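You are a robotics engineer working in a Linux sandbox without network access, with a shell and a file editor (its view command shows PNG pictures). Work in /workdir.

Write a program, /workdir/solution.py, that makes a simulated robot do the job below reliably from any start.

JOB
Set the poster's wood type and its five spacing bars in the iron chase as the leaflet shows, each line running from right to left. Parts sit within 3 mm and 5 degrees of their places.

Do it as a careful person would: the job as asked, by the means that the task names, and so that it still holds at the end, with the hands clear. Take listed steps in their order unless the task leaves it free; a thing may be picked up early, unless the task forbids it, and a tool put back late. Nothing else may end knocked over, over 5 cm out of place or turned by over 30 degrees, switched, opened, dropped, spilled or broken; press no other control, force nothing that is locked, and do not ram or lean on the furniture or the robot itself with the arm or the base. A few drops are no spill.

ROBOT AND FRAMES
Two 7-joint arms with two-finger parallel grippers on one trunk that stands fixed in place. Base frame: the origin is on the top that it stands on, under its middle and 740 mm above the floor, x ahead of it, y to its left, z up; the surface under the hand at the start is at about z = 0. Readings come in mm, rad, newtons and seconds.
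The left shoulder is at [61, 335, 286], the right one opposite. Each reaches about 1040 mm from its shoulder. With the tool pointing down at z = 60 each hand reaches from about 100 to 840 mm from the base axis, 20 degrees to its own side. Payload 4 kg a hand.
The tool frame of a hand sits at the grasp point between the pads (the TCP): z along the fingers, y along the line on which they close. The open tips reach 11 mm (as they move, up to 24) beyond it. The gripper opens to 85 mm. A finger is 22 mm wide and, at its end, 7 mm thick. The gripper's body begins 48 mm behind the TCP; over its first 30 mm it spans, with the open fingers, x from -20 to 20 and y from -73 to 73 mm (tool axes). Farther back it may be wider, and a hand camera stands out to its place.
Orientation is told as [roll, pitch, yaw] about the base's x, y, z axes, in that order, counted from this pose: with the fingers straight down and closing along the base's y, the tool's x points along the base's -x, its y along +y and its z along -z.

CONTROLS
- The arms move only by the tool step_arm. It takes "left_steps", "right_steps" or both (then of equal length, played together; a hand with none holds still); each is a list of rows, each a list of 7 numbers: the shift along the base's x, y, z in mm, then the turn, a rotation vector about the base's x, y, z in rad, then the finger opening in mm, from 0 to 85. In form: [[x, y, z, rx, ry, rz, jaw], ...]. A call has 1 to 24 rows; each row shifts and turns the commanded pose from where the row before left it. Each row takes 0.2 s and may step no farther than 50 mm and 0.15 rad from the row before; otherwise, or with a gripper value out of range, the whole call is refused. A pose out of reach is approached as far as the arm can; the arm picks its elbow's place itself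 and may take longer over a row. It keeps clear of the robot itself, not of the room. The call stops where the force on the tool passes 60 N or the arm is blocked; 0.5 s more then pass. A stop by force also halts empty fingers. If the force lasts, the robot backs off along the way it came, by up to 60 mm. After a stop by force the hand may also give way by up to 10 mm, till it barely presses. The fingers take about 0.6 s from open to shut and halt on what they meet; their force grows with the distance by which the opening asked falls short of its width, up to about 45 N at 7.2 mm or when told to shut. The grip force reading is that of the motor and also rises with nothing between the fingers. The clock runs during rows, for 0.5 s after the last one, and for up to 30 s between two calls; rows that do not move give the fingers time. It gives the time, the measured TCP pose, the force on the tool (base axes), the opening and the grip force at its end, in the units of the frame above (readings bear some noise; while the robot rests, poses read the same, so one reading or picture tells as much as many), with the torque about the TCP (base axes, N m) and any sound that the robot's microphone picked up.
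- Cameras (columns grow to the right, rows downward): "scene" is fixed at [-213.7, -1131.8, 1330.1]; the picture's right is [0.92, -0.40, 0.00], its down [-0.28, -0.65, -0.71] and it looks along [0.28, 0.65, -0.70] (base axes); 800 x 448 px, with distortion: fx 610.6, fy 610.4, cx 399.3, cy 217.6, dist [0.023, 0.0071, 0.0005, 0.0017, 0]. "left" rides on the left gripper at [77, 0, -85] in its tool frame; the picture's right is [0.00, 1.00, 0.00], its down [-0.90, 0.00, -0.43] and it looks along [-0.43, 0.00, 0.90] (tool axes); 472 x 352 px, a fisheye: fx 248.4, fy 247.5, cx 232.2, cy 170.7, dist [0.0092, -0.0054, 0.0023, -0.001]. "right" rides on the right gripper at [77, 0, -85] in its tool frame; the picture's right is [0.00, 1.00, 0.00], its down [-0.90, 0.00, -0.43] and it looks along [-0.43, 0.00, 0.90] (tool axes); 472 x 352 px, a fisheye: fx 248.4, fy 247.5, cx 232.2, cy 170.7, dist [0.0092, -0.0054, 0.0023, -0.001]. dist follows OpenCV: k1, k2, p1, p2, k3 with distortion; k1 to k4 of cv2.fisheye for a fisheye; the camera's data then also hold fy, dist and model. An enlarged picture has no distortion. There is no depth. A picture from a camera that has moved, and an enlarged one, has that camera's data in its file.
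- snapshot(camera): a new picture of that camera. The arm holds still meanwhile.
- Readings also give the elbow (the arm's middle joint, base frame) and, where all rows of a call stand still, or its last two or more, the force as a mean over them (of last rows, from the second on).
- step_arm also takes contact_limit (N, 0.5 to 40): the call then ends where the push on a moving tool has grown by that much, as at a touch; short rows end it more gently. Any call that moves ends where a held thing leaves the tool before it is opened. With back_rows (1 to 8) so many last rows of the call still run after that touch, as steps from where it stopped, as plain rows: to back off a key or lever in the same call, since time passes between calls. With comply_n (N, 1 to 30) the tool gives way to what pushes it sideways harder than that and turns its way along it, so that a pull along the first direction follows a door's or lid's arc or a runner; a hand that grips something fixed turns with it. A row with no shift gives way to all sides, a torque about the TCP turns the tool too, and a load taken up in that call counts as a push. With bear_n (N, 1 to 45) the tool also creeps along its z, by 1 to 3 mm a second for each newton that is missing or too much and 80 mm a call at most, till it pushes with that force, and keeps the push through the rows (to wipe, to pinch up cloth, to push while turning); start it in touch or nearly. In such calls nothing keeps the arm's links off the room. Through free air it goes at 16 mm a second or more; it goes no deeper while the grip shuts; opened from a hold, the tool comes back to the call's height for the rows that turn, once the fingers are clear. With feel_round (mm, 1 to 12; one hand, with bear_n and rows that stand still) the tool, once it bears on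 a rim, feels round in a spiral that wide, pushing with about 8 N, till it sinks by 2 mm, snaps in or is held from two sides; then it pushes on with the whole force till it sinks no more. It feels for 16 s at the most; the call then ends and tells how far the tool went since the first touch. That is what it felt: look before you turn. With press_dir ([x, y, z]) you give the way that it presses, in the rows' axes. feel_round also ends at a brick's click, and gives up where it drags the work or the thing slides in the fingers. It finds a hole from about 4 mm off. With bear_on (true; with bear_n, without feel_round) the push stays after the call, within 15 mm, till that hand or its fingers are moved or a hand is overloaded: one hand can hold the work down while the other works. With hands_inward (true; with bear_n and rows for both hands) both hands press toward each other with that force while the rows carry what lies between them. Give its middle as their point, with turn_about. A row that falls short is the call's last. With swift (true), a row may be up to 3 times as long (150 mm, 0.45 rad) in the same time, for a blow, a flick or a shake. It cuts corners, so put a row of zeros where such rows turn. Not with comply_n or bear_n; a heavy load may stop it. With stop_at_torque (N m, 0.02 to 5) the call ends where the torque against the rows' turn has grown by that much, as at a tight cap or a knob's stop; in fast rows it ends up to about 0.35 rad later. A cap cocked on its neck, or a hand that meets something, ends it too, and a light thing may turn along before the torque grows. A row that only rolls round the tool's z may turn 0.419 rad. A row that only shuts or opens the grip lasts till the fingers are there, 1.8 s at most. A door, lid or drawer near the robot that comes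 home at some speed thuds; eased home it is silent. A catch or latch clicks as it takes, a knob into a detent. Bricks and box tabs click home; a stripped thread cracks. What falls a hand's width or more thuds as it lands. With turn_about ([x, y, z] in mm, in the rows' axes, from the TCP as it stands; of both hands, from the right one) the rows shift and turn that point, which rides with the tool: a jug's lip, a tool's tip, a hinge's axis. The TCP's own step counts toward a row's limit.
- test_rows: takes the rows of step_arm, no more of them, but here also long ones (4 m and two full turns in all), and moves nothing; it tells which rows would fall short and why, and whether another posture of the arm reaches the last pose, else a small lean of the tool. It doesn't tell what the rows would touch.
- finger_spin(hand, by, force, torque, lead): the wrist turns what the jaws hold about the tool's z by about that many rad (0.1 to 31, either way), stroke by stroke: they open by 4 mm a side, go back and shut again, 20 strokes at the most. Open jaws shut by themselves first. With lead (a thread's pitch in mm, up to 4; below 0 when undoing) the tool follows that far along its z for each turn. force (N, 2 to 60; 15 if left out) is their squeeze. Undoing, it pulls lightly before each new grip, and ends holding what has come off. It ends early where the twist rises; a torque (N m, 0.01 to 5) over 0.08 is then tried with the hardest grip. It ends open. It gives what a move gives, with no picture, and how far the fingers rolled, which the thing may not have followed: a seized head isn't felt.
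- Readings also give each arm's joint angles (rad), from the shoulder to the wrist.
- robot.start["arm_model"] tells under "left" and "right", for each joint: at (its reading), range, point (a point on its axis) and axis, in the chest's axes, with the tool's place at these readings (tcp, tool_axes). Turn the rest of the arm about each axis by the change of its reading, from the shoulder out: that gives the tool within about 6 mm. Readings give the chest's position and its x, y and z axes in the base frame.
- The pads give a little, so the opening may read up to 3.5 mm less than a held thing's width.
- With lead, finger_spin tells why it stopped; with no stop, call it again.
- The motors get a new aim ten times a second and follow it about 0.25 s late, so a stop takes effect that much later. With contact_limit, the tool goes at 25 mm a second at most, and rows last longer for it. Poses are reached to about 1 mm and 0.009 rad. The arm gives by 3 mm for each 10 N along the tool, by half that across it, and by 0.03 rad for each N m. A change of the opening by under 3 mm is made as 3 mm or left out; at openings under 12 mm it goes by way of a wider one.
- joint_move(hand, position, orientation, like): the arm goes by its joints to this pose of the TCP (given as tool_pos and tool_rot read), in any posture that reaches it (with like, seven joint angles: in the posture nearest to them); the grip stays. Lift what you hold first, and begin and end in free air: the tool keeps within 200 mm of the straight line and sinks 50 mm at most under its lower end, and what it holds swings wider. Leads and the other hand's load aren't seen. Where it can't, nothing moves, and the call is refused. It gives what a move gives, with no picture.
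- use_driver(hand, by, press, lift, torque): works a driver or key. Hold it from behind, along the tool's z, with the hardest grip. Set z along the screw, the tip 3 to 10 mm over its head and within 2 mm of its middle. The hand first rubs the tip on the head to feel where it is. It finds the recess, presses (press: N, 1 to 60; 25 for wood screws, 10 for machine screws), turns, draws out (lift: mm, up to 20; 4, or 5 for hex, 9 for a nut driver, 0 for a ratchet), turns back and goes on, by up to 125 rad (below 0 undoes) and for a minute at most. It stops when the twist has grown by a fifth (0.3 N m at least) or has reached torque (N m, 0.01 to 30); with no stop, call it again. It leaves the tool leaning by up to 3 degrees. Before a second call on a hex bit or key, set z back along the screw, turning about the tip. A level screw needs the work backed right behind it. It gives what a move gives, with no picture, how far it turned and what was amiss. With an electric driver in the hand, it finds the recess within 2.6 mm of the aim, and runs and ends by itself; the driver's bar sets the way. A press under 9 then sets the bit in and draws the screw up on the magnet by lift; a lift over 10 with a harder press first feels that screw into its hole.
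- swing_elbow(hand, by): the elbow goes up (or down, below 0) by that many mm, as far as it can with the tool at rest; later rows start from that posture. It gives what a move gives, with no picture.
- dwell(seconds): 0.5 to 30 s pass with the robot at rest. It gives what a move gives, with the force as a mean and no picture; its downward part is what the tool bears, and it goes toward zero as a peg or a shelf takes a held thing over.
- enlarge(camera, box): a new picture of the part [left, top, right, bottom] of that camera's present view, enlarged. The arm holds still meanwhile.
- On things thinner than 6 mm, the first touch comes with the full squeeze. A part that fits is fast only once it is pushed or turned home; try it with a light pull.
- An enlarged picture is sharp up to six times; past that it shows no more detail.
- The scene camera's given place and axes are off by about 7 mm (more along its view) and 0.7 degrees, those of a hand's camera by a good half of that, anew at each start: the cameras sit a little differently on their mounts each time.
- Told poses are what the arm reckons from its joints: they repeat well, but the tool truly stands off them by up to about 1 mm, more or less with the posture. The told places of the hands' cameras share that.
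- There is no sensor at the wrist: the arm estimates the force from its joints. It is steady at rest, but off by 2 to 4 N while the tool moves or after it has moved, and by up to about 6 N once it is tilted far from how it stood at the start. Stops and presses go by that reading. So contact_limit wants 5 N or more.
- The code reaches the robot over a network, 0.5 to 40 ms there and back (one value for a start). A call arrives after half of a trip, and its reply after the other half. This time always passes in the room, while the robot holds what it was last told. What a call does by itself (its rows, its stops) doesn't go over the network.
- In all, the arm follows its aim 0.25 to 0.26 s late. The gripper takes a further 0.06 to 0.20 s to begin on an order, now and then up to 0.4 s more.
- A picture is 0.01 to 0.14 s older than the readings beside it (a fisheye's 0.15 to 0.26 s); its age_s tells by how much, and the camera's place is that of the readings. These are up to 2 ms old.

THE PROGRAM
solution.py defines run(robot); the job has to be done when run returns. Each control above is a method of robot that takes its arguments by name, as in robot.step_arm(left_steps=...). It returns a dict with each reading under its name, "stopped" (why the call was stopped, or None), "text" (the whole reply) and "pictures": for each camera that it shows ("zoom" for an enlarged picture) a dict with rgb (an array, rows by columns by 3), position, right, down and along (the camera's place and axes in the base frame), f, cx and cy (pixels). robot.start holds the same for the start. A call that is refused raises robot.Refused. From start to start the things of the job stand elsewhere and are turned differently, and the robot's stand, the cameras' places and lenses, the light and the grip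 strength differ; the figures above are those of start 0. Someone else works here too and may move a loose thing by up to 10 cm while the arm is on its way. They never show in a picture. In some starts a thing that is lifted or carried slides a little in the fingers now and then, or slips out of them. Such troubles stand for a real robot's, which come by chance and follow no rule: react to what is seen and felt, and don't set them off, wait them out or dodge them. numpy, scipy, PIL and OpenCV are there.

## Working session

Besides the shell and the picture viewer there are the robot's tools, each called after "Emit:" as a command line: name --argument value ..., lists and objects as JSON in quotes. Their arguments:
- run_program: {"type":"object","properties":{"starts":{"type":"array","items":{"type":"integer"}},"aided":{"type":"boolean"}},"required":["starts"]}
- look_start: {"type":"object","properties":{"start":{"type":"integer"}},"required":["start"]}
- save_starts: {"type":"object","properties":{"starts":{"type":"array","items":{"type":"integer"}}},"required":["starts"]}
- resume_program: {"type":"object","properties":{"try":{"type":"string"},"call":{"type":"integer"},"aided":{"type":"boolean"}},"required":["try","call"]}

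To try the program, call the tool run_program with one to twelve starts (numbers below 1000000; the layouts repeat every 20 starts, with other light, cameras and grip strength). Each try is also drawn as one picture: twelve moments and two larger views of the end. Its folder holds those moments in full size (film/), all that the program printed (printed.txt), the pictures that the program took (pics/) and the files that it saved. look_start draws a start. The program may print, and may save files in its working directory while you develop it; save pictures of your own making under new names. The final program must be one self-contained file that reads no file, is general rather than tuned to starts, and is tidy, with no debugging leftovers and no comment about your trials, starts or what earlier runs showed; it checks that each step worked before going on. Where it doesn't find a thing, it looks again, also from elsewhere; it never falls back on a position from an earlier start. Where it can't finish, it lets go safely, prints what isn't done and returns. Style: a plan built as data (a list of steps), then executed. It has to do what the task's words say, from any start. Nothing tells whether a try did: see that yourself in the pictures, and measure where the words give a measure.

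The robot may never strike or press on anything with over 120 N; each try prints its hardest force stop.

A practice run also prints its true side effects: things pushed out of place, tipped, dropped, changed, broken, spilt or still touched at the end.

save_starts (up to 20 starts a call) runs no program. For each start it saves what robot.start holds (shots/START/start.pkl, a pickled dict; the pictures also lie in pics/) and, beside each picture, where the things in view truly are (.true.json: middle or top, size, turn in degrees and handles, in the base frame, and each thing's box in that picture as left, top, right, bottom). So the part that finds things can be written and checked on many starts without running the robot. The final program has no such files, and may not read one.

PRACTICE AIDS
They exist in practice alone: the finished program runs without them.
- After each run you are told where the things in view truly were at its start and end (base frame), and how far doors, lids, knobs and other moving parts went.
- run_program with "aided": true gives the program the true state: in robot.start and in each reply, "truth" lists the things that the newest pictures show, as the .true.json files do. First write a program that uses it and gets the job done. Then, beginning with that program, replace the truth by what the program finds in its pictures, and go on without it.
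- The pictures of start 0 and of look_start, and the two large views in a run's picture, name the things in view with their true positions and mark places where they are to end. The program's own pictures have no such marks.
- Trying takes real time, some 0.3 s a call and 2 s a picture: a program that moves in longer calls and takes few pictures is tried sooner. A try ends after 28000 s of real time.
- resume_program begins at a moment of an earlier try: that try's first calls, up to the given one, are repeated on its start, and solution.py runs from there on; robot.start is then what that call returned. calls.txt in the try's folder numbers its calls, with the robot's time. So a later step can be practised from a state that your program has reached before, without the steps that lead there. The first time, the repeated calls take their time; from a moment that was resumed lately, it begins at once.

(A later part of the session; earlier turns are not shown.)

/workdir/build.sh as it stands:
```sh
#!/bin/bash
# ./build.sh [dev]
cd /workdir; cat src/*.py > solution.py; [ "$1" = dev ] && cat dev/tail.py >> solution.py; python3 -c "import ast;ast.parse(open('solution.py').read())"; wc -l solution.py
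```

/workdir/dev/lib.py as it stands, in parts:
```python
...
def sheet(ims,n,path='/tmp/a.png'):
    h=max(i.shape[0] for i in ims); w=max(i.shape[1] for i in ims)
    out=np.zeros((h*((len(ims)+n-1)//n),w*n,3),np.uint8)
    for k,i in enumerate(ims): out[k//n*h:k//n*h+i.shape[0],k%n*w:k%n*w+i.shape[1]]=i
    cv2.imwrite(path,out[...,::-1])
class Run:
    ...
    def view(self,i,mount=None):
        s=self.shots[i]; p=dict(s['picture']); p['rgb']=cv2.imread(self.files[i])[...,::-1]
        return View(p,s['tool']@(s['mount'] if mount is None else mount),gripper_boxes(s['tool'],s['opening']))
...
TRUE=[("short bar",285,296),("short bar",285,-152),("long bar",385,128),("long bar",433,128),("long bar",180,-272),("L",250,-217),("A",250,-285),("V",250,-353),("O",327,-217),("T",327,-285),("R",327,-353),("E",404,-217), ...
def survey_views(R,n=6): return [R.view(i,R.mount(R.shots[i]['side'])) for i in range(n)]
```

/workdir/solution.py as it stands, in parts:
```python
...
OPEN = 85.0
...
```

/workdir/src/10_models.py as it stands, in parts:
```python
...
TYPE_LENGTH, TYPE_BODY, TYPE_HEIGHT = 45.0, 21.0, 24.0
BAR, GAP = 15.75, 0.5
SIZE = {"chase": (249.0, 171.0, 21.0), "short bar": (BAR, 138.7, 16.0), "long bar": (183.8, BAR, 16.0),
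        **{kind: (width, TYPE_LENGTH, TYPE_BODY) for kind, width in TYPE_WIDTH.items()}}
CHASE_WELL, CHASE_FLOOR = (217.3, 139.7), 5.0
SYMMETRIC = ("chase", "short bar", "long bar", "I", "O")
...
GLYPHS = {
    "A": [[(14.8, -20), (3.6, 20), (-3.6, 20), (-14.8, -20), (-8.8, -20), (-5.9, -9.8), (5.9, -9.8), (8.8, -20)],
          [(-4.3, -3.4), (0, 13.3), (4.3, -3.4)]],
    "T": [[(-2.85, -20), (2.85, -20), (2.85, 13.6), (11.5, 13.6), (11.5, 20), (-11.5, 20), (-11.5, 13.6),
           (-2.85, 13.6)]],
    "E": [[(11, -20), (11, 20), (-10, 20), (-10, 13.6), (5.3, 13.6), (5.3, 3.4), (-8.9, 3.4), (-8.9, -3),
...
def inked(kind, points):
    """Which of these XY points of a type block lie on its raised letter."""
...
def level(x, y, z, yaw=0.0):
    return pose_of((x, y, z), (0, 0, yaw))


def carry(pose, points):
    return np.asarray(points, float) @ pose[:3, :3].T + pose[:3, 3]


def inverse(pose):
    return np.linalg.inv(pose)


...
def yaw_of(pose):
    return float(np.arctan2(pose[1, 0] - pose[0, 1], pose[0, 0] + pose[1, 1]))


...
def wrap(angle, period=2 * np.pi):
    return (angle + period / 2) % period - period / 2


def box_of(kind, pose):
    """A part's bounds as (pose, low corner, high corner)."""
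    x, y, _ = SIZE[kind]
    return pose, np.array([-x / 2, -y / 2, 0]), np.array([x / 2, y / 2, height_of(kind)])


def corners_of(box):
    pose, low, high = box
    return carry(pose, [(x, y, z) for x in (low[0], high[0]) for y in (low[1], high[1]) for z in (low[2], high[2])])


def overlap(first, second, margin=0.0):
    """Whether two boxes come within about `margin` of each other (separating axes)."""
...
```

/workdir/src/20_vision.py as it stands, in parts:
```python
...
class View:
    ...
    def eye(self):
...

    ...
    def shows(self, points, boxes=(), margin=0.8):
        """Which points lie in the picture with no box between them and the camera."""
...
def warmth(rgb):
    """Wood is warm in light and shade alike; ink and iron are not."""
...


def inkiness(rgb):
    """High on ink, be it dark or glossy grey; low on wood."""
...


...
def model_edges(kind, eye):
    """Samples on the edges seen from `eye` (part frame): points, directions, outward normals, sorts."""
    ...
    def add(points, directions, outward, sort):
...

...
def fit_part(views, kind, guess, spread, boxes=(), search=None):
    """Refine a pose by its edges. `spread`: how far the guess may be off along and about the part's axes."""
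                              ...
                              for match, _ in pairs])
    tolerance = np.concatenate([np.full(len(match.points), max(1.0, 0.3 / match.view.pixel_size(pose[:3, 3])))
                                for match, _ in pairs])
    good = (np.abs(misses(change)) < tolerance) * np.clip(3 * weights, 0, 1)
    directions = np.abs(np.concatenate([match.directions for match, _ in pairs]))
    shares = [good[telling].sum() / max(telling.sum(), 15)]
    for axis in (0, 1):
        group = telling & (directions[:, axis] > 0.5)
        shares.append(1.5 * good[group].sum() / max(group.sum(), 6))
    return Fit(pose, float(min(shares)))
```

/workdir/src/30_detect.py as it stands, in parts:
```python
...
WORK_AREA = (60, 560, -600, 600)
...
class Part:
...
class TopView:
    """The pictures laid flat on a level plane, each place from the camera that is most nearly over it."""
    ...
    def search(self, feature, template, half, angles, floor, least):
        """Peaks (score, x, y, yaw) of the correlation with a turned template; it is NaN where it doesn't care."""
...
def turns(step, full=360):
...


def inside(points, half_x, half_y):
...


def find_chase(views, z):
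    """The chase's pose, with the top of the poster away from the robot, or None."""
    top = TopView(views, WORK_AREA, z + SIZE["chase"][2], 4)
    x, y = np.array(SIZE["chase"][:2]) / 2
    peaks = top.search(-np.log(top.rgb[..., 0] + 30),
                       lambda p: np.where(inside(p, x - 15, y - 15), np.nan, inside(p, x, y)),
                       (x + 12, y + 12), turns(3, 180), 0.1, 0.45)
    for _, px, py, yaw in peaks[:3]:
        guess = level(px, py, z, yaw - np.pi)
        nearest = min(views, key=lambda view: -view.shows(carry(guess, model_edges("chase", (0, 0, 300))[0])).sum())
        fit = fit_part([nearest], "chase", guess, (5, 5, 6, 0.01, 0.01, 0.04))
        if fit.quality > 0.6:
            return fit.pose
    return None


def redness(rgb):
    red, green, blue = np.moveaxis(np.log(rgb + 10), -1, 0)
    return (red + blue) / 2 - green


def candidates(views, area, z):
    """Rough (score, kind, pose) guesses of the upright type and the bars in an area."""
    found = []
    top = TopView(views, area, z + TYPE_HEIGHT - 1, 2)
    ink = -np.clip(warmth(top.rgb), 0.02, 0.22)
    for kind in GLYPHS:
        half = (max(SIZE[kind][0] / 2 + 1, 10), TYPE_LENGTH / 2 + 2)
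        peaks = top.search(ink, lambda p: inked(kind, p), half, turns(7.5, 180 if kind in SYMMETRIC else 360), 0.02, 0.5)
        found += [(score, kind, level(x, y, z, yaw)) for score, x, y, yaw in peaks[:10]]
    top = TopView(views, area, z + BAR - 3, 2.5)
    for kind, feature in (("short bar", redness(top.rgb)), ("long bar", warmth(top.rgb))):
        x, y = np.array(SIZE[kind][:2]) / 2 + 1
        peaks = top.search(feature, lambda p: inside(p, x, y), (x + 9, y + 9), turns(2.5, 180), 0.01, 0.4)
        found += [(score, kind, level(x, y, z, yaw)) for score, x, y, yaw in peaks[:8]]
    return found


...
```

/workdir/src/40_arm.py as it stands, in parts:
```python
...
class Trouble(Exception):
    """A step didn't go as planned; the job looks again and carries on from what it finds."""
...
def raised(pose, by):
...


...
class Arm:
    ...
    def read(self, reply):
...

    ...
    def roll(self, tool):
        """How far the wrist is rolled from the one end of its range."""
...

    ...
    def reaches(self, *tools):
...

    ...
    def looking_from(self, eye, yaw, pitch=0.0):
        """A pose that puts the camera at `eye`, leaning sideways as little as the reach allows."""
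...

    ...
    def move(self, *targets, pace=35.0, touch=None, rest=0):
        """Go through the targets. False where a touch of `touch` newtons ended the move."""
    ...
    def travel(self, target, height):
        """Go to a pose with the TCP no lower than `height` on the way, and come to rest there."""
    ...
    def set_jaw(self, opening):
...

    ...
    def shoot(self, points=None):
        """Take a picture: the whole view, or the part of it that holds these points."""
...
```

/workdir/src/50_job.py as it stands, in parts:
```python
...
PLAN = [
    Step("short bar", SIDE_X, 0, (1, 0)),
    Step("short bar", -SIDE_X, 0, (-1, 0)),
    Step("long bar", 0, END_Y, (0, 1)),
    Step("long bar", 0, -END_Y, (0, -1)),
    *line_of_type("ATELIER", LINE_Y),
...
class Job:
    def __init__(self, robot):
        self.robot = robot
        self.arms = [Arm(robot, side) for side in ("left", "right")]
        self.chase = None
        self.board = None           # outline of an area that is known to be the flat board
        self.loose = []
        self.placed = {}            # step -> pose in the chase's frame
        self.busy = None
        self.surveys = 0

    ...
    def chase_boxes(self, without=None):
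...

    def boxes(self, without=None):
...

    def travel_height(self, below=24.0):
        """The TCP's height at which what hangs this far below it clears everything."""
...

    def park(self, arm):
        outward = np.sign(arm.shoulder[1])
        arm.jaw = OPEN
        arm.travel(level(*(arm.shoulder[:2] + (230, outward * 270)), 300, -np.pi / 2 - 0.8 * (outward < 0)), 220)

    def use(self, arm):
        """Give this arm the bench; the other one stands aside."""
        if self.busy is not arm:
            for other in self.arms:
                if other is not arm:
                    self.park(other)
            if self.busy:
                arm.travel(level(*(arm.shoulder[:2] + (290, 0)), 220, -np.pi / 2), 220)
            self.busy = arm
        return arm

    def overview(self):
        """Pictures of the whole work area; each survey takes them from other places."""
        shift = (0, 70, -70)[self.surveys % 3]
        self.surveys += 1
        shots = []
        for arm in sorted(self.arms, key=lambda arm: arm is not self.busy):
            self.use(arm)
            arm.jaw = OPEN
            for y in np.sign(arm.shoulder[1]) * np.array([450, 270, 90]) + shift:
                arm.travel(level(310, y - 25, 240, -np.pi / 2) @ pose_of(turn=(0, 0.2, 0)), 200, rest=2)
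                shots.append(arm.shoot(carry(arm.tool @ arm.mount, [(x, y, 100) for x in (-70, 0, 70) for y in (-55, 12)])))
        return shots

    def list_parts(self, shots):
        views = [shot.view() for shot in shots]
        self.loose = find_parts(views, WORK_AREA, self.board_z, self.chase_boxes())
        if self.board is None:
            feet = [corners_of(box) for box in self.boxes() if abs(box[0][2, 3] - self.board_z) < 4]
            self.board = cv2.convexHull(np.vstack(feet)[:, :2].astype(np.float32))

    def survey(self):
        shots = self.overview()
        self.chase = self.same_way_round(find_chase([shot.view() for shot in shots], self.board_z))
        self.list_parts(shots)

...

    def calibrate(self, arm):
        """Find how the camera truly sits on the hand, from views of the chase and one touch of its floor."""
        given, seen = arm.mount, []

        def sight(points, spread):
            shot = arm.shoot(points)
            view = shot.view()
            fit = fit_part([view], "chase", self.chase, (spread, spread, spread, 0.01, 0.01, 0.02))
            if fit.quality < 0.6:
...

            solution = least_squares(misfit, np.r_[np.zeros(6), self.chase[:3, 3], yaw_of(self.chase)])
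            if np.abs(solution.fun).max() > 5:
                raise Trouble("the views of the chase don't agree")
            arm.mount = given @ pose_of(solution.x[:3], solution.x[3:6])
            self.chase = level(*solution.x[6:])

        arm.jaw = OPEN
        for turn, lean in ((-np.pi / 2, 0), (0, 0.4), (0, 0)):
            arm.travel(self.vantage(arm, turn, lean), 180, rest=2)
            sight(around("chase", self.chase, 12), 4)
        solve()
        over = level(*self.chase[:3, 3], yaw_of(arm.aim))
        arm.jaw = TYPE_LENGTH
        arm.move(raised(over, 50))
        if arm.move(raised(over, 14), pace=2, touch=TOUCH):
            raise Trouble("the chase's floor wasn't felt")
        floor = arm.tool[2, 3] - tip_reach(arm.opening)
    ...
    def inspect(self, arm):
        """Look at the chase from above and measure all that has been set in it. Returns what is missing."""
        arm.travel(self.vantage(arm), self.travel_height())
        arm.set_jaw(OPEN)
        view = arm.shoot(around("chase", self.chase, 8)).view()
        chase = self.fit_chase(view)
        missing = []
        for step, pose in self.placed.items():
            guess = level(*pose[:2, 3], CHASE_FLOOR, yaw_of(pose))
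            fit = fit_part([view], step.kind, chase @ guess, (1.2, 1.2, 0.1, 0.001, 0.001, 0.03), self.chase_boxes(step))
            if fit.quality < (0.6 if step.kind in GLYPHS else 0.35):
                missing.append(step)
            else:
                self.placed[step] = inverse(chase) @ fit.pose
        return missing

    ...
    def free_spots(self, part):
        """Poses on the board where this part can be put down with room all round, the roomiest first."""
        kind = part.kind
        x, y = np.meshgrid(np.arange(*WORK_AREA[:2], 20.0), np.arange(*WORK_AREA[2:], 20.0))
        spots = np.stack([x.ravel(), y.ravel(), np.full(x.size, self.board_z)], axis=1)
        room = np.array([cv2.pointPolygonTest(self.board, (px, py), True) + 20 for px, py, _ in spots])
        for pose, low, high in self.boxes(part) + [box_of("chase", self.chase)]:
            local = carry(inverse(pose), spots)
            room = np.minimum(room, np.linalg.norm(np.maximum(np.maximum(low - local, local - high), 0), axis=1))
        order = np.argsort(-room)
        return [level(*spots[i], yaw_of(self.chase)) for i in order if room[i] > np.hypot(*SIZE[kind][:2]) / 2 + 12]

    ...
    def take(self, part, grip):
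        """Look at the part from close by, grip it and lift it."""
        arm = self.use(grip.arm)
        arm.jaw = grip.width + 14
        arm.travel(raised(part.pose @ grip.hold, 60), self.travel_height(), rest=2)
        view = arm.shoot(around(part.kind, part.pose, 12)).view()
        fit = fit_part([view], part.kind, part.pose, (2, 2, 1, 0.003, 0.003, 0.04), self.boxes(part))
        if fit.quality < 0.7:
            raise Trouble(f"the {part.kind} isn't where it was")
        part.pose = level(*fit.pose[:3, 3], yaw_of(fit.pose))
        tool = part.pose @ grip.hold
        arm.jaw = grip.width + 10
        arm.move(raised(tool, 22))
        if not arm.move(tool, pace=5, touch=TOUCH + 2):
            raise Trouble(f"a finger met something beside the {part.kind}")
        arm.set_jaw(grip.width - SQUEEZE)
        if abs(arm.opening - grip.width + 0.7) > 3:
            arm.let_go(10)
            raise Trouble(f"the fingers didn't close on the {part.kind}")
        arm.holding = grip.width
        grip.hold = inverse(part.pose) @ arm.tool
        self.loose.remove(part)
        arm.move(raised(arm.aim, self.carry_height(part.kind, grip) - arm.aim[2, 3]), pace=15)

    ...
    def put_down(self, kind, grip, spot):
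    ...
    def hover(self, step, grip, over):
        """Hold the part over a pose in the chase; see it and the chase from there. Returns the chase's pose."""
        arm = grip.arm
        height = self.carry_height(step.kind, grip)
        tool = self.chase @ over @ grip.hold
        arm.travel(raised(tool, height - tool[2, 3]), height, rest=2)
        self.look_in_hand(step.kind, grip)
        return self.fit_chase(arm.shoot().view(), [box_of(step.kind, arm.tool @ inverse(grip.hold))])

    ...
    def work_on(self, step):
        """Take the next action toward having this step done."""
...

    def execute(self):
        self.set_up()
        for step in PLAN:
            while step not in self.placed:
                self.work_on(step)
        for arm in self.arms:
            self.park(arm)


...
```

View /tmp/a.png

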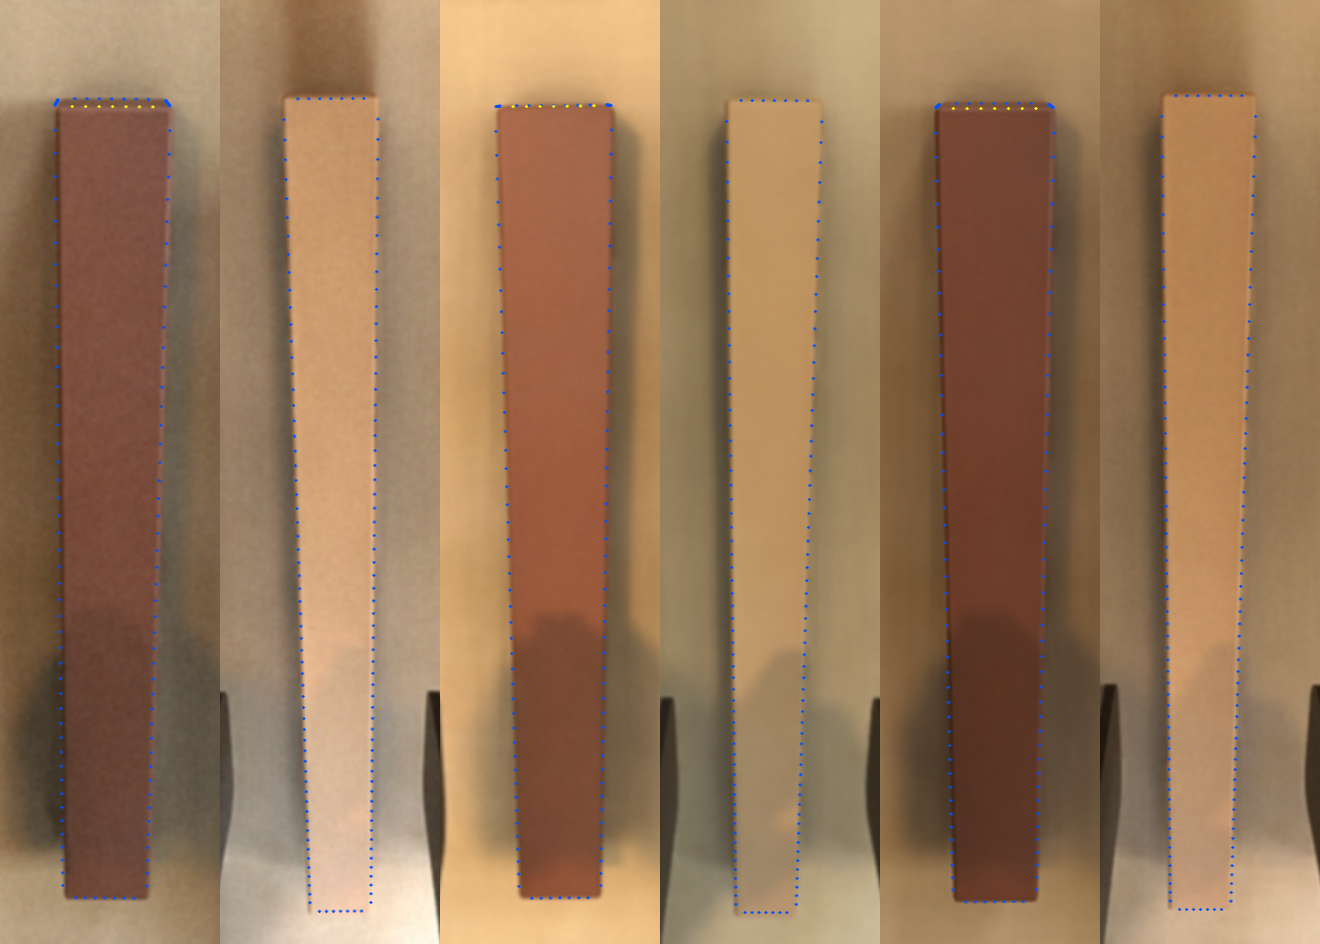

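```bash
cd /workdir; python3 - <<'E'
p='src/20_vision.py'; s=open(p).read()
s=s.replace("shares.append(1.5 * good","shares.append(2 * good")
open(p,'w').write(s)
p='src/30_detect.py'; s=open(p).read()
a=s.index('def candidates(')
s=s[:a]+'''def woodiness(rgb):
    return np.log(np.maximum(rgb[..., 0] - rgb[..., 2], 0) + 15)


def candidates(views, area, z):
    """Rough (score, kind, pose) guesses of the upright type and the bars in an area."""
    found = []
    top = TopView(views, area, z + TYPE_HEIGHT - 1, 2)
    for kind in GLYPHS:
        half = (max(SIZE[kind][0] / 2 + 1, 10), TYPE_LENGTH / 2 + 2)
        angles = turns(7.5, 180 if kind in SYMMETRIC else 360)
        peaks = top.search(inkiness(top.rgb), lambda p: inked(kind, p), half, angles, 0.25, 0.62)
        found += [(score, kind, level(x, y, z, yaw)) for score, x, y, yaw in peaks[:12]]
    top = TopView(views, area, z + BAR - 3, 2.5)
    for kind, feature in (("short bar", redness(top.rgb)), ("long bar", woodiness(top.rgb))):
        x, y = np.array(SIZE[kind][:2]) / 2 + 1
        peaks = top.search(feature, lambda p: inside(p, x, y), (x + 9, y + 9), turns(2.5, 180), 0.02, 0.5)
        found += [(score, kind, level(x, y, z, yaw)) for score, x, y, yaw in peaks[:25]]
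    return found


def best_views(views, kind, pose, count=2):
    """The pictures that show the most of a part, the steepest first."""
    corners = corners_of(box_of(kind, pose))
    points = np.vstack([corners, (corners + corners.mean(0)) / 2])

    def merit(view):
        return view.shows(points).mean() - 0.3 * np.linalg.norm(view.eye[:2] - pose[:2, 3]) / view.eye[2]

    return [view for view in sorted(views, key=merit, reverse=True)[:count] if view.shows(points).mean() > 0.3]


def find_parts(views, area, z, known=()):
    """The parts that lie in an area, other than the `known` boxes."""
    rated = []
    for score, kind, guess in candidates(views, area, z):
        near = best_views(views, kind, guess)
        if near and not any(overlap(box_of(kind, guess), box, -4) for box in known):
            fit = fit_part(near, kind, guess, (3, 3, 4, 0.003, 0.003, 0.07 if kind in GLYPHS else 0.03), search=5)
            if fit.quality > 0.6:
                rated.append((2 * score + fit.quality, Part(kind, fit.pose)))
    parts = []
    for _, part in sorted(rated, key=lambda pair: -pair[0]):
        if not any(overlap(part.box, other.box, -3) for other in parts):
            parts.append(part)
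    return parts


'''
open(p,'w').write(s)
E
cat > dev/det.py <<'E'
exec(open('/workdir/dev/lib.py').read())
import time
for name in sys.argv[1:]:
    R=Run(name); views=survey_views(R); t=time.time()
    C=candidates(views,WORK_AREA,12); t1=time.time()-t
    res=[]
    for score,kind,guess in C:
        near=best_views(views,kind,guess)
        if not near: continue
        f=fit_part(near,kind,guess,(3,3,4,.003,.003,.07 if kind in GLYPHS else .03),search=5)
        res.append((kind,score,f.quality,f.pose))
    def ok(r,k,x,y): return r[0]==k and np.hypot(r[3][0,3]-x,r[3][1,3]-y)<2.5 and abs(wrap(yaw_of(r[3])+np.pi/2,np.pi if k in SYMMETRIC else 2*np.pi))<.05
    o=[];fp=[]
    for k,x,y in TRUE:
        m=[r for r in res if ok(r,k,x,y)]
        b=max(m,key=lambda r:2*r[1]+r[2]) if m else None
        riv=[r for r in res if not ok(r,k,x,y) and r[2]>.5 and overlap(box_of(r[0],r[3]),box_of(k,level(x,y,12,-np.pi/2)),-3)]
        rv=max(riv,key=lambda r:2*r[1]+r[2]) if riv else None
        if b is None: o.append(f'MISS {k}({x},{y})')
        elif b[2]<.75 or b[1]<.75 or abs(b[3][2,3]-12)>1.5 or (rv and 2*rv[1]+rv[2]>2*b[1]+b[2]-.2): o.append(f'{k}({x},{y}) s{b[1]:.2f} q{b[2]:.2f} z{b[3][2,3]:.1f}'+(f' riv {rv[0]} s{rv[1]:.2f} q{rv[2]:.2f} {rv[3][:2,3].round()}' if rv else ''))
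    for r in res:
        if r[2]>.45 and not any(overlap(box_of(r[0],r[3]),box_of(k,level(x,y,12,-np.pi/2)),-3) for k,x,y in TRUE): fp.append(f'{r[0]}{r[3][:3,3].round()} s{r[1]:.2f} q{r[2]:.2f}')
    print(name,len(C),'t %.0f %.0f'%(t1,time.time()-t),'\n  weak:',o,'\n  false:',fp)
E
python3 dev/det.py 010_start{1,3,4,5,6,7,8}
```

```text
010_start1 97 t 18 23 
  weak: ['long bar(385,128) s0.86 q0.90 z14.0 riv L s0.65 q0.59 [380. 208.]', 'long bar(180,-272) s0.89 q0.88 z9.4', 'E(404,-217) s0.89 q0.73 z11.5', 'U(404,363) s0.73 q0.88 z12.3'] 
  false: ['T[ 497. -397.   12.] s0.67 q0.57', 'T[ 495. -194.   12.] s0.66 q0.51', 'T[ 546. -330.   12.] s0.65 q0.84', 'T[ 531. -311.   11.] s0.64 q0.74', 'T[ 481. -175.    7.] s0.63 q0.48', 'L[ 495. -186.   13.] s0.67 q0.67', 'L[ 492. -117.   13.] s0.66 q0.61', 'L[ 528. -318.   12.] s0.66 q0.77', 'L[ 496. -390.   13.] s0.66 q0.67', 'L[ 487. -320.    9.] s0.66 q0.59', 'short bar[ 484. -389.   15.] s0.52 q0.58', 'long bar[ 440. -332.   12.] s0.53 q0.47']
010_start3 97 t 17 22 
  weak: ['long bar(180,-272) s0.91 q0.58 z10.1'] 
  false: ['T[ 495. -392.   13.] s0.71 q0.51', 'T[ 546. -326.   12.] s0.69 q0.80', 'T[ 496. -189.   13.] s0.68 q0.46', 'L[ 497. -111.   11.] s0.71 q0.49', 'L[ 495. -385.   12.] s0.71 q0.67', 'L[ 497. -181.   13.] s0.70 q0.65', 'L[ 487. -315.    8.] s0.69 q0.46', 'L[ 530. -313.   14.] s0.68 q0.68', 'I[ 491. -110.    9.] s0.72 q0.47', '![ 547. -178.   13.] s0.71 q0.72', 'long bar[171. 386.  11.] s0.52 q0.46']
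010_start4 94 t 17 22 
  weak: ['long bar(433,128) s0.73 q0.80 z12.0', 'I(404,-285) s0.90 q1.00 z13.6 riv ! s0.85 q0.54 [ 404. -287.]', 'E(327,363) s0.75 q0.97 z12.4', 'U(404,363) s0.71 q0.90 z12.4'] 
  false: ['T[ 487. -116.   12.] s0.68 q0.53', 'T[ 488. -398.   13.] s0.67 q0.73', 'T[ 492. -195.   12.] s0.67 q0.46', 'L[ 492. -188.   13.] s0.73 q0.62', 'L[ 488. -390.   14.] s0.71 q0.68', 'L[ 481. -322.    9.] s0.70 q0.59', 'L[ 494. -119.   12.] s0.70 q0.57', 'I[ 478. -178.   12.] s0.76 q0.45', 'I[ 487. -397.   16.] s0.70 q0.52', 'short bar[171. 408.  11.] s0.54 q0.45', 'short bar[ 473. -390.   15.] s0.52 q0.52']
010_start5 97 t 18 23 
  weak: ['MISS short bar(285,-152)', 'MISS long bar(180,-272)', 'MISS A(250,-285)', 'V(250,-353) s0.88 q0.92 z8.7 riv A s0.78 q0.55 [ 252. -354.]', 'MISS T(327,-285)', 'R(327,-353) s0.84 q0.87 z9.6 riv U s0.68 q0.58 [ 329. -355.]', 'MISS E(404,-217)', 'MISS I(404,-285)'] 
  false: ['T[ 506. -421.   12.] s0.68 q0.65', 'T[ 499. -216.   12.] s0.67 q0.46', 'T[ 487. -348.   10.] s0.65 q0.45', 'T[ 502. -328.   12.] s0.63 q0.51', 'T[ 488. -404.   11.] s0.63 q0.58', 'L[ 499. -209.   14.] s0.72 q0.69', 'L[ 505. -414.   14.] s0.70 q0.69', 'L[ 493. -349.   13.] s0.68 q0.49', 'L[ 501. -320.   13.] s0.66 q0.52', '![ 550. -190.   12.] s0.74 q0.53', '![ 547. -208.   12.] s0.74 q0.56', 'short bar[171. 409.  10.] s0.56 q0.46', 'long bar[441. 385.  12.] s0.55 q0.46', 'long bar[171. 386.  11.] s0.52 q0.46']
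010_start6 100 t 17 22 
  weak: ['long bar(385,128) s0.79 q0.55 z12.3', 'long bar(433,128) s0.76 q0.60 z12.5', 'long bar(180,-272) s0.89 q0.72 z10.6', 'E(250,431) s0.89 q0.72 z12.6 riv L s0.66 q0.84 [249. 432.]', 'E(327,363) s0.78 q0.68 z12.5'] 
  false: ['T[ 495. -204.   12.] s0.67 q0.49', 'T[ 486. -126.   12.] s0.65 q0.50', 'T[ 545. -210.   13.] s0.63 q0.52', 'T[ 488. -391.    7.] s0.63 q0.75', 'L[ 494. -197.   15.] s0.72 q0.67', 'L[ 502. -400.   15.] s0.70 q0.67', 'L[ 493. -331.    8.] s0.69 q0.71', 'L[ 537. -208.   13.] s0.68 q0.63', 'L[ 492. -127.   14.] s0.67 q0.58', 'I[ 487. -126.    9.] s0.78 q0.72', 'I[ 480. -187.   12.] s0.74 q0.54', 'I[ 546. -202.   14.] s0.70 q0.49', 'short bar[ 489. -399.   14.] s0.53 q0.58', 'long bar[ 252. -414.    4.] s0.56 q0.46', 'long bar[ 360. -414.    4.] s0.55 q0.45']
010_start7 111 t 18 24 
  weak: ['long bar(385,128) s0.83 q0.61 z11.7 riv L s0.66 q0.63 [382. 206.]', 'long bar(433,128) s0.79 q0.51 z11.7 riv L s0.65 q0.63 [428. 208.]', 'long bar(180,-272) s0.92 q0.95 z10.4'] 
  false: ['T[ 546. -304.   12.] s0.65 q0.84', 'T[487. -92.  13.] s0.65 q0.50', 'L[495. -93.  14.] s0.68 q0.56', 'L[ 488. -297.    8.] s0.67 q0.79', 'L[ 495. -367.   13.] s0.65 q0.67', 'I[ 544. -377.   13.] s0.76 q0.45', 'I[490. -92.   9.] s0.73 q0.67', '![ 547. -149.   12.] s0.74 q0.47', '![ 547. -325.   12.] s0.73 q0.55', 'short bar[171. 409.  10.] s0.58 q0.45', 'short bar[ 480. -366.   16.] s0.54 q0.56', 'long bar[440. 385.  12.] s0.52 q0.47']
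010_start8 99 t 18 23 
  weak: ['long bar(180,-272) s0.90 q0.92 z9.8'] 
  false: ['T[ 546. -365.   12.] s0.69 q0.76', 'T[ 497. -428.   13.] s0.66 q0.68', 'T[ 495. -224.   12.] s0.66 q0.54', 'T[ 487. -145.   12.] s0.65 q0.49', 'T[ 481. -205.   12.] s0.65 q0.49', 'L[ 495. -216.   14.] s0.73 q0.84', 'L[ 488. -351.    9.] s0.72 q0.60', 'L[ 496. -420.   14.] s0.70 q0.83', 'L[ 494. -147.   14.] s0.67 q0.48', 'I[ 481. -205.   12.] s0.71 q0.46', 'I[ 497. -426.   13.] s0.70 q0.54', 'I[ 488. -146.   10.] s0.69 q0.57', 'U[ 560. -183.   11.] s0.65 q0.88', '![ 550. -187.   13.] s0.72 q0.57', 'short bar[170. 408.  11.] s0.55 q0.46', 'long bar[439. 385.  11.] s0.54 q0.48', 'long bar[170. 385.  11.] s0.53 q0.46', 'long bar[ 441. -331.   12.] s0.52 q0.47']
```

```bash
cd /workdir; cat > /tmp/t.py <<'E'
exec(open('/workdir/dev/lib.py').read())
ims=[]
for s in (1,3,4,5,6,7,8):
    R=Run(f'010_start{s}'); views=survey_views(R)
    top=TopView(views,WORK_AREA,12,4)
    w=warmth(top.rgb)
    def med(x0,x1,y0,y1): return np.median(w[(top.x>x0)&(top.x<x1)&(top.y>y0)&(top.y<y1)&top.seen])
    print(s,'board L %.2f R %.2f green L %.2f R %.2f leaflet %.2f'%(med(180,210,300,460),med(200,420,-100,-30),med(200,420,500,560),med(200,420,-500,-440),med(470,560,-300,-240)))
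    im=cv2.applyColorMap(np.clip(w.T[::-1,::-1]*500+30,0,255).astype(np.uint8),cv2.COLORMAP_JET)[...,::-1]
    ims.append(cv2.resize(im,None,fx=1.5,fy=1.5))
    if s==5:
        for k,x,y in TRUE:
            g=level(x,y,12,-np.pi/2)
            if y<0: print(k,[ (fit_part([v],k,g,(3,3,.1,.003,.003,.05)).pose[:3,3]-g[:3,3]).round(1).tolist() for v in best_views(views,k,g)])
sheet(ims,3)
E
python3 /tmp/t.py; grep -h "mount\|fit" runs/010_start5/dev.txt
```

```text
1 board L 0.19 R 0.13 green L 0.10 R -0.01 leaflet 0.03
3 board L 0.18 R 0.17 green L 0.09 R 0.02 leaflet 0.07
4 board L 0.18 R 0.25 green L 0.11 R 0.11 leaflet 0.16
5 board L 0.21 R 0.21 green L 0.12 R 0.06 leaflet 0.09
short bar [[3.5, 0.5, 0.0], [0.7, 0.3, -0.0]]
long bar [[1.7, 1.9, -0.0], [3.7, 0.6, -0.0]]
L [[2.5, 1.0, -0.0], [-0.2, 0.9, -0.0]]
A [[1.5, 0.9, 0.0], [3.3, -1.1, 0.0]]
V [[2.2, -0.9, -0.0], [0.4, 1.1, 0.0]]
O [[2.5, -0.4, 0.0], [-0.1, -0.3, -0.0]]
T [[1.5, -0.4, 0.0], [3.1, -2.0, -0.0]]
R [[2.3, -1.9, -0.0], [0.3, -0.4, 0.0]]
E [[2.7, -1.4, 0.0], [0.1, -1.5, 0.0]]
I [[1.7, -1.6, 0.0], [3.2, -2.9, -0.0]]
6 board L 0.25 R 0.21 green L 0.16 R 0.07 leaflet 0.10
7 board L 0.17 R 0.14 green L 0.07 R 0.00 leaflet 0.04
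8 board L 0.19 R 0.17 green L 0.10 R 0.03 leaflet 0.07
   fit sight chase shot 6 q1.00 [-3.5 -5.1 4.9 | 0.2 0.5 -0.0]
   fit sight chase shot 7 q1.00 [6.8 3.9 -2.2 | 0.2 0.4 -0.1]
   fit sight chase shot 8 q1.00 [0.2 -0.9 2.1 | 0.1 0.5 0.2]
   fit sight chase shot 9 q1.00 [-0.3 -1.0 -0.5 | -0.1 0.1 -0.0]
   mount [-83.8 2.4 86.7 | 113.4 112.4 25.7] chase [261.8 128.7 12.6 | -0.0 -0.0 -90.8]
   fit sight chase shot 10 q1.00 [1.7 -2.4 -4.6 | -0.2 -0.2 0.6]
   fit sight chase shot 11 q1.00 [-1.0 2.0 -0.4 | 0.3 -0.2 -0.1]
   fit sight chase shot 12 q1.00 [1.4 0.4 -0.3 | 0.3 -0.2 0.1]
   fit sight chase shot 13 q1.00 [-0.3 -0.4 -0.1 | -0.1 -0.1 -0.1]
   mount [-77.5 1.8 89.7 | 113.1 113.3 25.1] chase [260.7 127.8 12.0 | -0.0 -0.0 -90.2]
   fit _exec short bar shot 14 q0.92 [-1.3 1.3 1.1 | -0.0 -0.0 -0.6]
   fit _exec long bar shot 15 q0.90 [0.0 0.6 -0.3 | -0.0 -0.0 -0.1]
```

View /tmp/a.png

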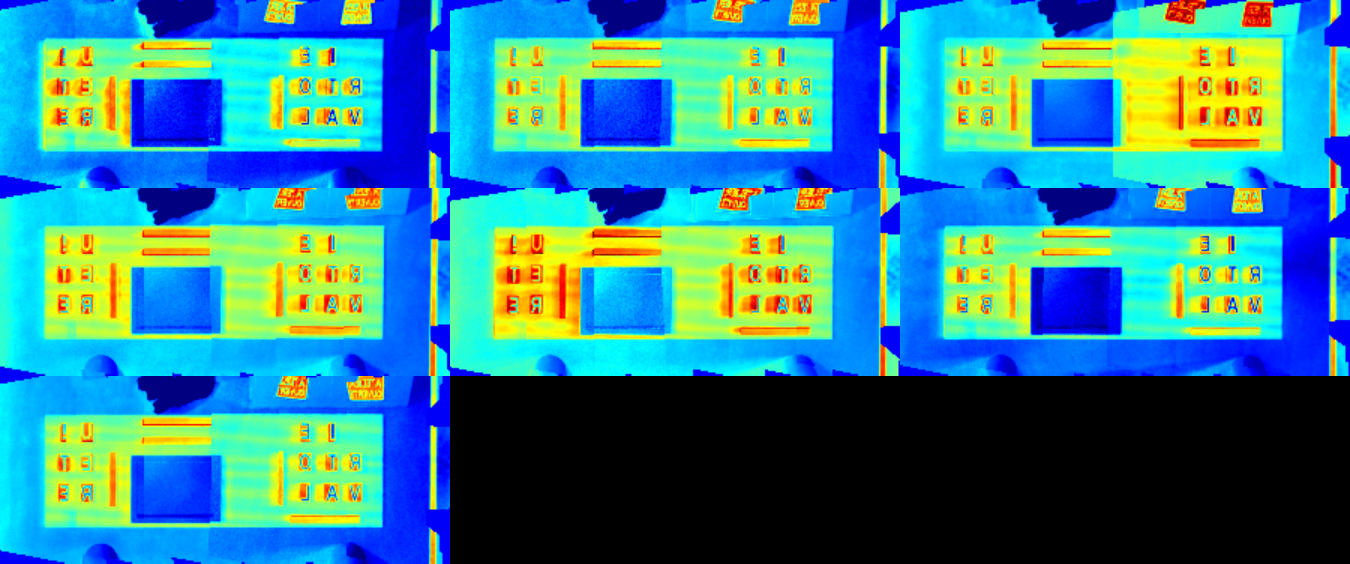

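```bash
cd /workdir; python3 - <<'E'
p='src/10_models.py'; s=open(p).read()
s=s.replace('''SIZE = {"chase": (249.0, 171.0, 21.0), "short bar": (BAR, 138.7, 16.0), "long bar": (183.8, BAR, 16.0),
''','''SIZE = {"board": (900.0, 276.0, 12.0), "chase": (249.0, 171.0, 21.0),
        "short bar": (BAR, 138.7, 16.0), "long bar": (183.8, BAR, 16.0),
''')
open(p,'w').write(s)
p='src/30_detect.py'; s=open(p).read()
s=s.replace('''def find_chase(''','''def woodiness(rgb):
    return np.log(np.maximum(rgb[..., 0] - rgb[..., 2], 0) + 15)


def redness(rgb):
    red, green, blue = np.moveaxis(np.log(rgb + 10), -1, 0)
    return (red + blue) / 2 - green


def find_board(views):
    """The pose of the board that everything lies on, or None."""
    x, y, z = np.array(SIZE["board"]) / (2, 2, 1)
    top = TopView(views, WORK_AREA, z, 4)
    peaks = top.search(woodiness(top.rgb), lambda p: np.where(inside(p, x - 12, y - 12), np.nan, inside(p, x, y)),
                       (x + 12, y + 12), turns(1, 180), 0.05, 0.4)
    return level(*peaks[0][1:3], 0, peaks[0][3]) if peaks else None


def find_chase(''',1)
a=s.index('def redness(rgb):',s.index('def find_chase(')); b=s.index('def candidates(')
s=s[:a]+s[b:]
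open(p,'w').write(s)
E
cat > /tmp/t.py <<'E'
exec(open('/workdir/dev/lib.py').read())
import time
for s in (1,4,5,7):
    R=Run(f'010_start{s}'); views=survey_views(R); t=time.time()
    top=TopView(views,WORK_AREA,12,1); w=woodiness(top.rgb)
    px=np.abs(np.gradient(w[500:600].mean(0))); py=np.abs(np.gradient(w[:,120:150].mean(1)))
    print(60+np.argmax(px[:130]),60+360+np.argmax(px[360:400]),-600+150+np.argmax(py[150:220]),-600+1050+np.argmax(py[1050:1120]))
    x, y, z = np.array(SIZE["board"]) / (2, 2, 1)
    top = TopView(views, WORK_AREA, z, 4)
    peaks = top.search(woodiness(top.rgb), lambda p: np.where(inside(p, x - 12, y - 12), np.nan, inside(p, x, y)), (x + 12, y + 12), turns(1, 180), 0.05, 0.2)
    print(np.array(peaks[:2]),time.time()-t)
E
python3 /tmp/t.py
```

```text
155 456 -422 479
[[  0.51 292.    28.     1.57]
 [  0.49 316.    28.     1.57]] 9.39302110671997
155 456 -422 478
[[  0.51 292.    28.     1.57]
 [  0.4  316.    28.     1.57]] 9.099902153015137
157 458 -423 479
[[  0.49 296.    28.     1.57]
 [  0.45 320.    28.     1.57]] 9.085325241088867
155 455 -422 479
[[  0.51 292.    28.     1.57]
 [  0.48 316.    28.     1.57]] 9.429501295089722
```

```bash
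cd /workdir; python3 - <<'E'
p='src/10_models.py'; s=open(p).read()
s=s.replace("(900.0, 276.0, 12.0)","(900.0, 300.0, 12.0)")
open(p,'w').write(s)
p='src/30_detect.py'; s=open(p).read()
s=s.replace("top = TopView(views, WORK_AREA, z, 4)\n    peaks = top.search(woodiness(top.rgb), lambda p: np.where(inside(p, x - 12, y - 12), np.nan, inside(p, x, y)),\n                       (x + 12, y + 12)","top = TopView(views, WORK_AREA, z, 6)\n    peaks = top.search(woodiness(top.rgb), lambda p: np.where(inside(p, x - 14, y - 14), np.nan, inside(p, x, y)),\n                       (x + 14, y + 14)")
s=s.replace("def best_views(views, kind, pose, count=2):\n    \"\"\"The pictures that show the most of a part, the steepest first.\"\"\"","def best_view(views, kind, pose):\n    \"\"\"The picture that shows the most of a part from the steepest angle.\"\"\"")
s=s.replace("    return [view for view in sorted(views, key=merit, reverse=True)[:count] if view.shows(points).mean() > 0.3]","    return max(views, key=merit)")
a=s.index('def find_parts(')
s=s[:a]+'''def find_parts(views, ground, known=(), rise=2.0):
    """The parts that lie on the box `ground`, or up to about `rise` higher, other than the `known` boxes."""
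    corners = corners_of(ground)
    (x0, y0, _), (x1, y1, z) = corners.min(0) - 30, corners.max(0) + (30, 30, 0)
    rated = []
    for score, kind, guess in candidates(views, (x0, x1, y0, y1), z):
        if (inside(carry(inverse(ground[0]), guess[:3, 3]), *ground[2][:2])
                and not any(overlap(box_of(kind, guess), box, -4) for box in known)):
            spread = (3, 3, rise, 0.003, 0.003, 0.07 if kind in GLYPHS else 0.03)
            fit = fit_part([best_view(views, kind, guess)], kind, guess, spread, search=5)
            if fit.quality > 0.55 and score + fit.quality > 1.35:
                rated.append((2 * score + fit.quality, Part(kind, fit.pose)))
    parts = []
    for _, part in sorted(rated, key=lambda pair: -pair[0]):
        if not any(overlap(part.box, other.box, -3) for other in parts):
            parts.append(part)
    return parts


'''
s=s.replace('''        nearest = min(views, key=lambda view: -view.shows(carry(guess, model_edges("chase", (0, 0, 300))[0])).sum())
        fit = fit_part([nearest], "chase", guess''','''        fit = fit_part([best_view(views, "chase", guess)], "chase", guess''')
open(p,'w').write(s)

p='src/50_job.py'; s=open(p).read()
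s=s.replace("        self.board = None           # outline of an area that is known to be the flat board\n","        self.board = None\n        self.calibrated = set()\n")
a=s.index('    def park(self'); b=s.index('    def calibrate(self')
s=s[:a]+'''    def park(self, arm):
        heading = np.sign(arm.shoulder[1]) * 1.2
        x, y = arm.shoulder[:2] + 390 * np.array([np.cos(heading), np.sin(heading)])
        arm.jaw = OPEN
        self.stand_by(arm)
        arm.travel(level(x, y, 200, heading - 2), 150)

    def stand_by(self, arm):
        arm.travel(level(*(arm.shoulder[:2] + (300, 0)), 150, -2), 150)

    def use(self, arm):
        """Give this arm the bench; the other one stands aside."""
        if self.busy is not arm:
            for other in self.arms:
                if other is not arm:
                    self.park(other)
            self.stand_by(arm)
            self.busy = arm
        return arm

    def overview(self):
        """Pictures of the whole work area; each survey takes them from other places."""
        shift = (0, 60, -60)[self.surveys % 3]
        self.surveys += 1
        shots = []
        for arm in sorted(self.arms, key=lambda arm: arm is not self.busy):
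            self.use(arm)
            arm.jaw = OPEN
            for y in np.sign(arm.shoulder[1]) * np.array([430, 260, 90]) + shift:
                arm.travel(arm.looking_from((315, y, 320), -np.pi / 2, 0.2), 150)
                shots.append(arm.shoot([(315 + dx, y + dy, 0) for dx in (-210, 0, 210) for dy in (-130, 120)]))
        return shots

    def survey(self):
        """Find the board, the chase and all loose parts anew."""
        shots = self.overview()
        chase = find_chase([shot.view() for shot in shots], SIZE["board"][2])
        if chase is None:
            raise Trouble("the chase isn't in view")
        turned = self.chase is not None and abs(wrap(yaw_of(chase) - yaw_of(self.chase))) > np.pi / 2
        height = chase[2, 3] if self.chase is None else self.board_z
        self.chase = level(chase[0, 3], chase[1, 3], height, yaw_of(chase) + np.pi * turned)
        for arm in sorted(set(self.arms) - self.calibrated, key=lambda arm: arm is not self.busy):
            self.calibrate(self.use(arm))
            self.calibrated.add(arm)
        if self.placed:
            for step in self.inspect(self.busy):
                del self.placed[step]
        self.list_parts([shot.view() for shot in shots])

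    def list_parts(self, views):
        if self.board is None:
            self.board = find_board(views)
            if self.board is None:
                raise Trouble("the board isn't in view")
        ground = box_of("board", level(*self.board[:2, 3], self.board_z - SIZE["board"][2], yaw_of(self.board)))
        self.loose = find_parts(views, ground, self.chase_boxes())

    def vantage(self, arm, turn=0.0, pitch=0.0):
        """A pose from which the camera sees the whole chase past the fingers."""
        flats = [self.chase @ level(0, 0, 0, turn + flip) for flip in (0, np.pi)]
        poses = [arm.looking_from(carry(flat, (-55 + 150 * pitch, 0, 270)), yaw_of(flat), pitch) for flat in flats]
        return min(poses, key=lambda pose: abs(arm.roll(pose) - 2.5))

'''+s[b:]
s=s.replace("arm.travel(self.vantage(arm, turn, lean), 180, rest=2)","arm.travel(self.vantage(arm, turn, pitch), 150)").replace("for turn, lean in ((-np.pi / 2, 0), (0, 0.4), (0, 0))","for turn, pitch in ((-np.pi / 2, 0), (0, 0.4), (0, 0))")
s=s.replace("self.travel_height(), rest=2)","self.travel_height())").replace("height, rest=2)","height)")
s=s.replace("        room = np.array([cv2.pointPolygonTest(self.board, (px, py), True) + 20 for px, py, _ in spots])\n","        room = np.min(np.array(SIZE[\"board\"][:2]) / 2 - np.abs(carry(inverse(self.board), spots)[:, :2]), axis=1)\n")
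s=s.replace("(2, 2, 1, 0.003, 0.003, 0.04), self.boxes(part))\n        if fit.quality < 0.7:","(3, 3, 1, 0.003, 0.003, 0.04), self.boxes(part))\n        if fit.quality < 0.6:")
a=s.index('    def execute(self')
s=s[:a]+'''    def recover(self):
        """Get the busy hand empty and clear of everything."""
        arm = self.busy
        if arm:
            if not arm.holding:
                arm.set_jaw(arm.opening + 5)
            arm.move(raised(arm.aim, max(5.0, 110 - arm.aim[2, 3])), pace=10)
            if arm.holding:
                kind, grip = self.held
                spot = next(spot for spot in self.free_spots(Part(kind, self.chase)) if arm.reaches(spot @ grip.hold))
                self.put_down(kind, grip, spot)

    def execute(self):
        for _ in range(3):
            try:
                self.recover()
                self.survey()
                for step in PLAN:
                    while step not in self.placed:
                        self.work_on(step)
                break
            except Trouble as trouble:
                print(trouble)
        self.recover()
        for arm in self.arms:
            self.park(arm)


def run(robot):
    Job(robot).execute()
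'''
s=s.replace("        arm.holding = grip.width\n","        arm.holding, self.held = grip.width, (part.kind, grip)\n")
open(p,'w').write(s)
E
sed -i 's/def survey_views/def best_views(views,k,g,n=1): return [best_view(views,k,g)]\ndef survey_views/' dev/lib.py
cat > dev/det.py <<'E'
exec(open('/workdir/dev/lib.py').read())
import time
for name in sys.argv[1:]:
    R=Run(name); views=survey_views(R); t=time.time()
    B=find_board(views); P=find_parts(views,box_of('board',B))
    def ok(p,k,x,y): return p.kind==k and np.hypot(p.pose[0,3]-x,p.pose[1,3]-y)<4.5 and abs(wrap(yaw_of(p.pose)+np.pi/2,np.pi if k in SYMMETRIC else 2*np.pi))<.05
    print(name,B[:2,3],'t %.0f'%(time.time()-t),'miss',[t for t in TRUE if not any(ok(p,*t) for p in P)],'false',[(p.kind,p.pose[:3,3].round()) for p in P if not any(ok(p,*t) for t in TRUE)])
E
python3 dev/det.py 010_start{1,3,4,5,6,7,8}; ./build.sh dev
```

```text
010_start1 [306.  30.] t 15 miss [] false []
010_start3 [306.  30.] t 15 miss [] false []
010_start4 [300.  30.] t 14 miss [] false []
010_start5 [306.  30.] t 14 miss [] false []
010_start6 [306.  30.] t 14 miss [] false []
010_start7 [306.  30.] t 14 miss [] false []
010_start8 [306.  30.] t 14 miss [] false []
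1268 solution.py
```

Emit:
run_program --starts '[2]'

```text
start 2: the program ran to its end; ended at 173 s after 99 calls; force stops 0; side effects: none; picture: runs/011_start2/film.png
truly, at the start (base frame, mm): iron type chase middle [260.0, 128.0, 23.0], turned -90.0 degrees; short spacing bar middle [285.0, 296.0, 20.0], turned -90.0 degrees; short spacing bar middle [285.0, -152.0, 20.0], turned -90.0 degrees; long spacing bar middle [385.0, 128.0, 20.0], turned -90.0 degrees; long spacing bar middle [433.0, 128.0, 20.0], turned -90.0 degrees; long spacing bar middle [180.0, -272.0, 20.0], turned -90.0 degrees; letter a block middle [250.0, -285.0, 24.0], turned -90.0 degrees; letter t block middle [327.0, 431.0, 24.0], turned -90.0 degrees; letter e block middle [327.0, 363.0, 24.0], turned -90.0 degrees; letter l block middle [250.0, -217.0, 24.0], turned -90.0 degrees; letter i block middle [404.0, -285.0, 24.0], turned -90.0 degrees; letter e block middle [250.0, 431.0, 24.0], turned -90.0 degrees; letter r block middle [250.0, 363.0, 24.0], turned -90.0 degrees; letter o block middle [327.0, -217.0, 24.0], turned -90.0 degrees; letter u block middle [404.0, 363.0, 24.0], turned -90.0 degrees; letter v block middle [250.0, -353.0, 24.0], turned -90.0 degrees
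truly, at the end (base frame, mm): iron type chase middle [260.0, 128.0, 23.0], turned -90.0 degrees; short spacing bar middle [285.0, 296.0, 20.0], turned -90.0 degrees; short spacing bar middle [285.0, -152.0, 20.0], turned -90.0 degrees; long spacing bar middle [385.0, 128.0, 20.0], turned -90.0 degrees; long spacing bar middle [433.0, 128.0, 20.0], turned -90.0 degrees; long spacing bar middle [180.0, -272.0, 20.0], turned -90.0 degrees; letter a block middle [250.0, -285.0, 24.0], turned -90.0 degrees; letter t block middle [327.0, 431.0, 24.0], turned -90.0 degrees; letter e block middle [327.0, 363.0, 24.0], turned -90.0 degrees; letter l block middle [250.0, -217.0, 24.0], turned -90.0 degrees; letter i block middle [404.0, -285.0, 24.0], turned -90.0 degrees; letter e block middle [250.0, 431.0, 24.0], turned -90.0 degrees; letter r block middle [250.0, 363.0, 24.0], turned -90.0 degrees; letter o block middle [327.0, -217.0, 24.0], turned -90.0 degrees; letter u block middle [404.0, 363.0, 24.0], turned -90.0 degrees; letter v block middle [250.0, -353.0, 24.0], turned -90.0 degrees
the chase isn't where it was
the chase isn't where it was
the chase isn't where it was
```

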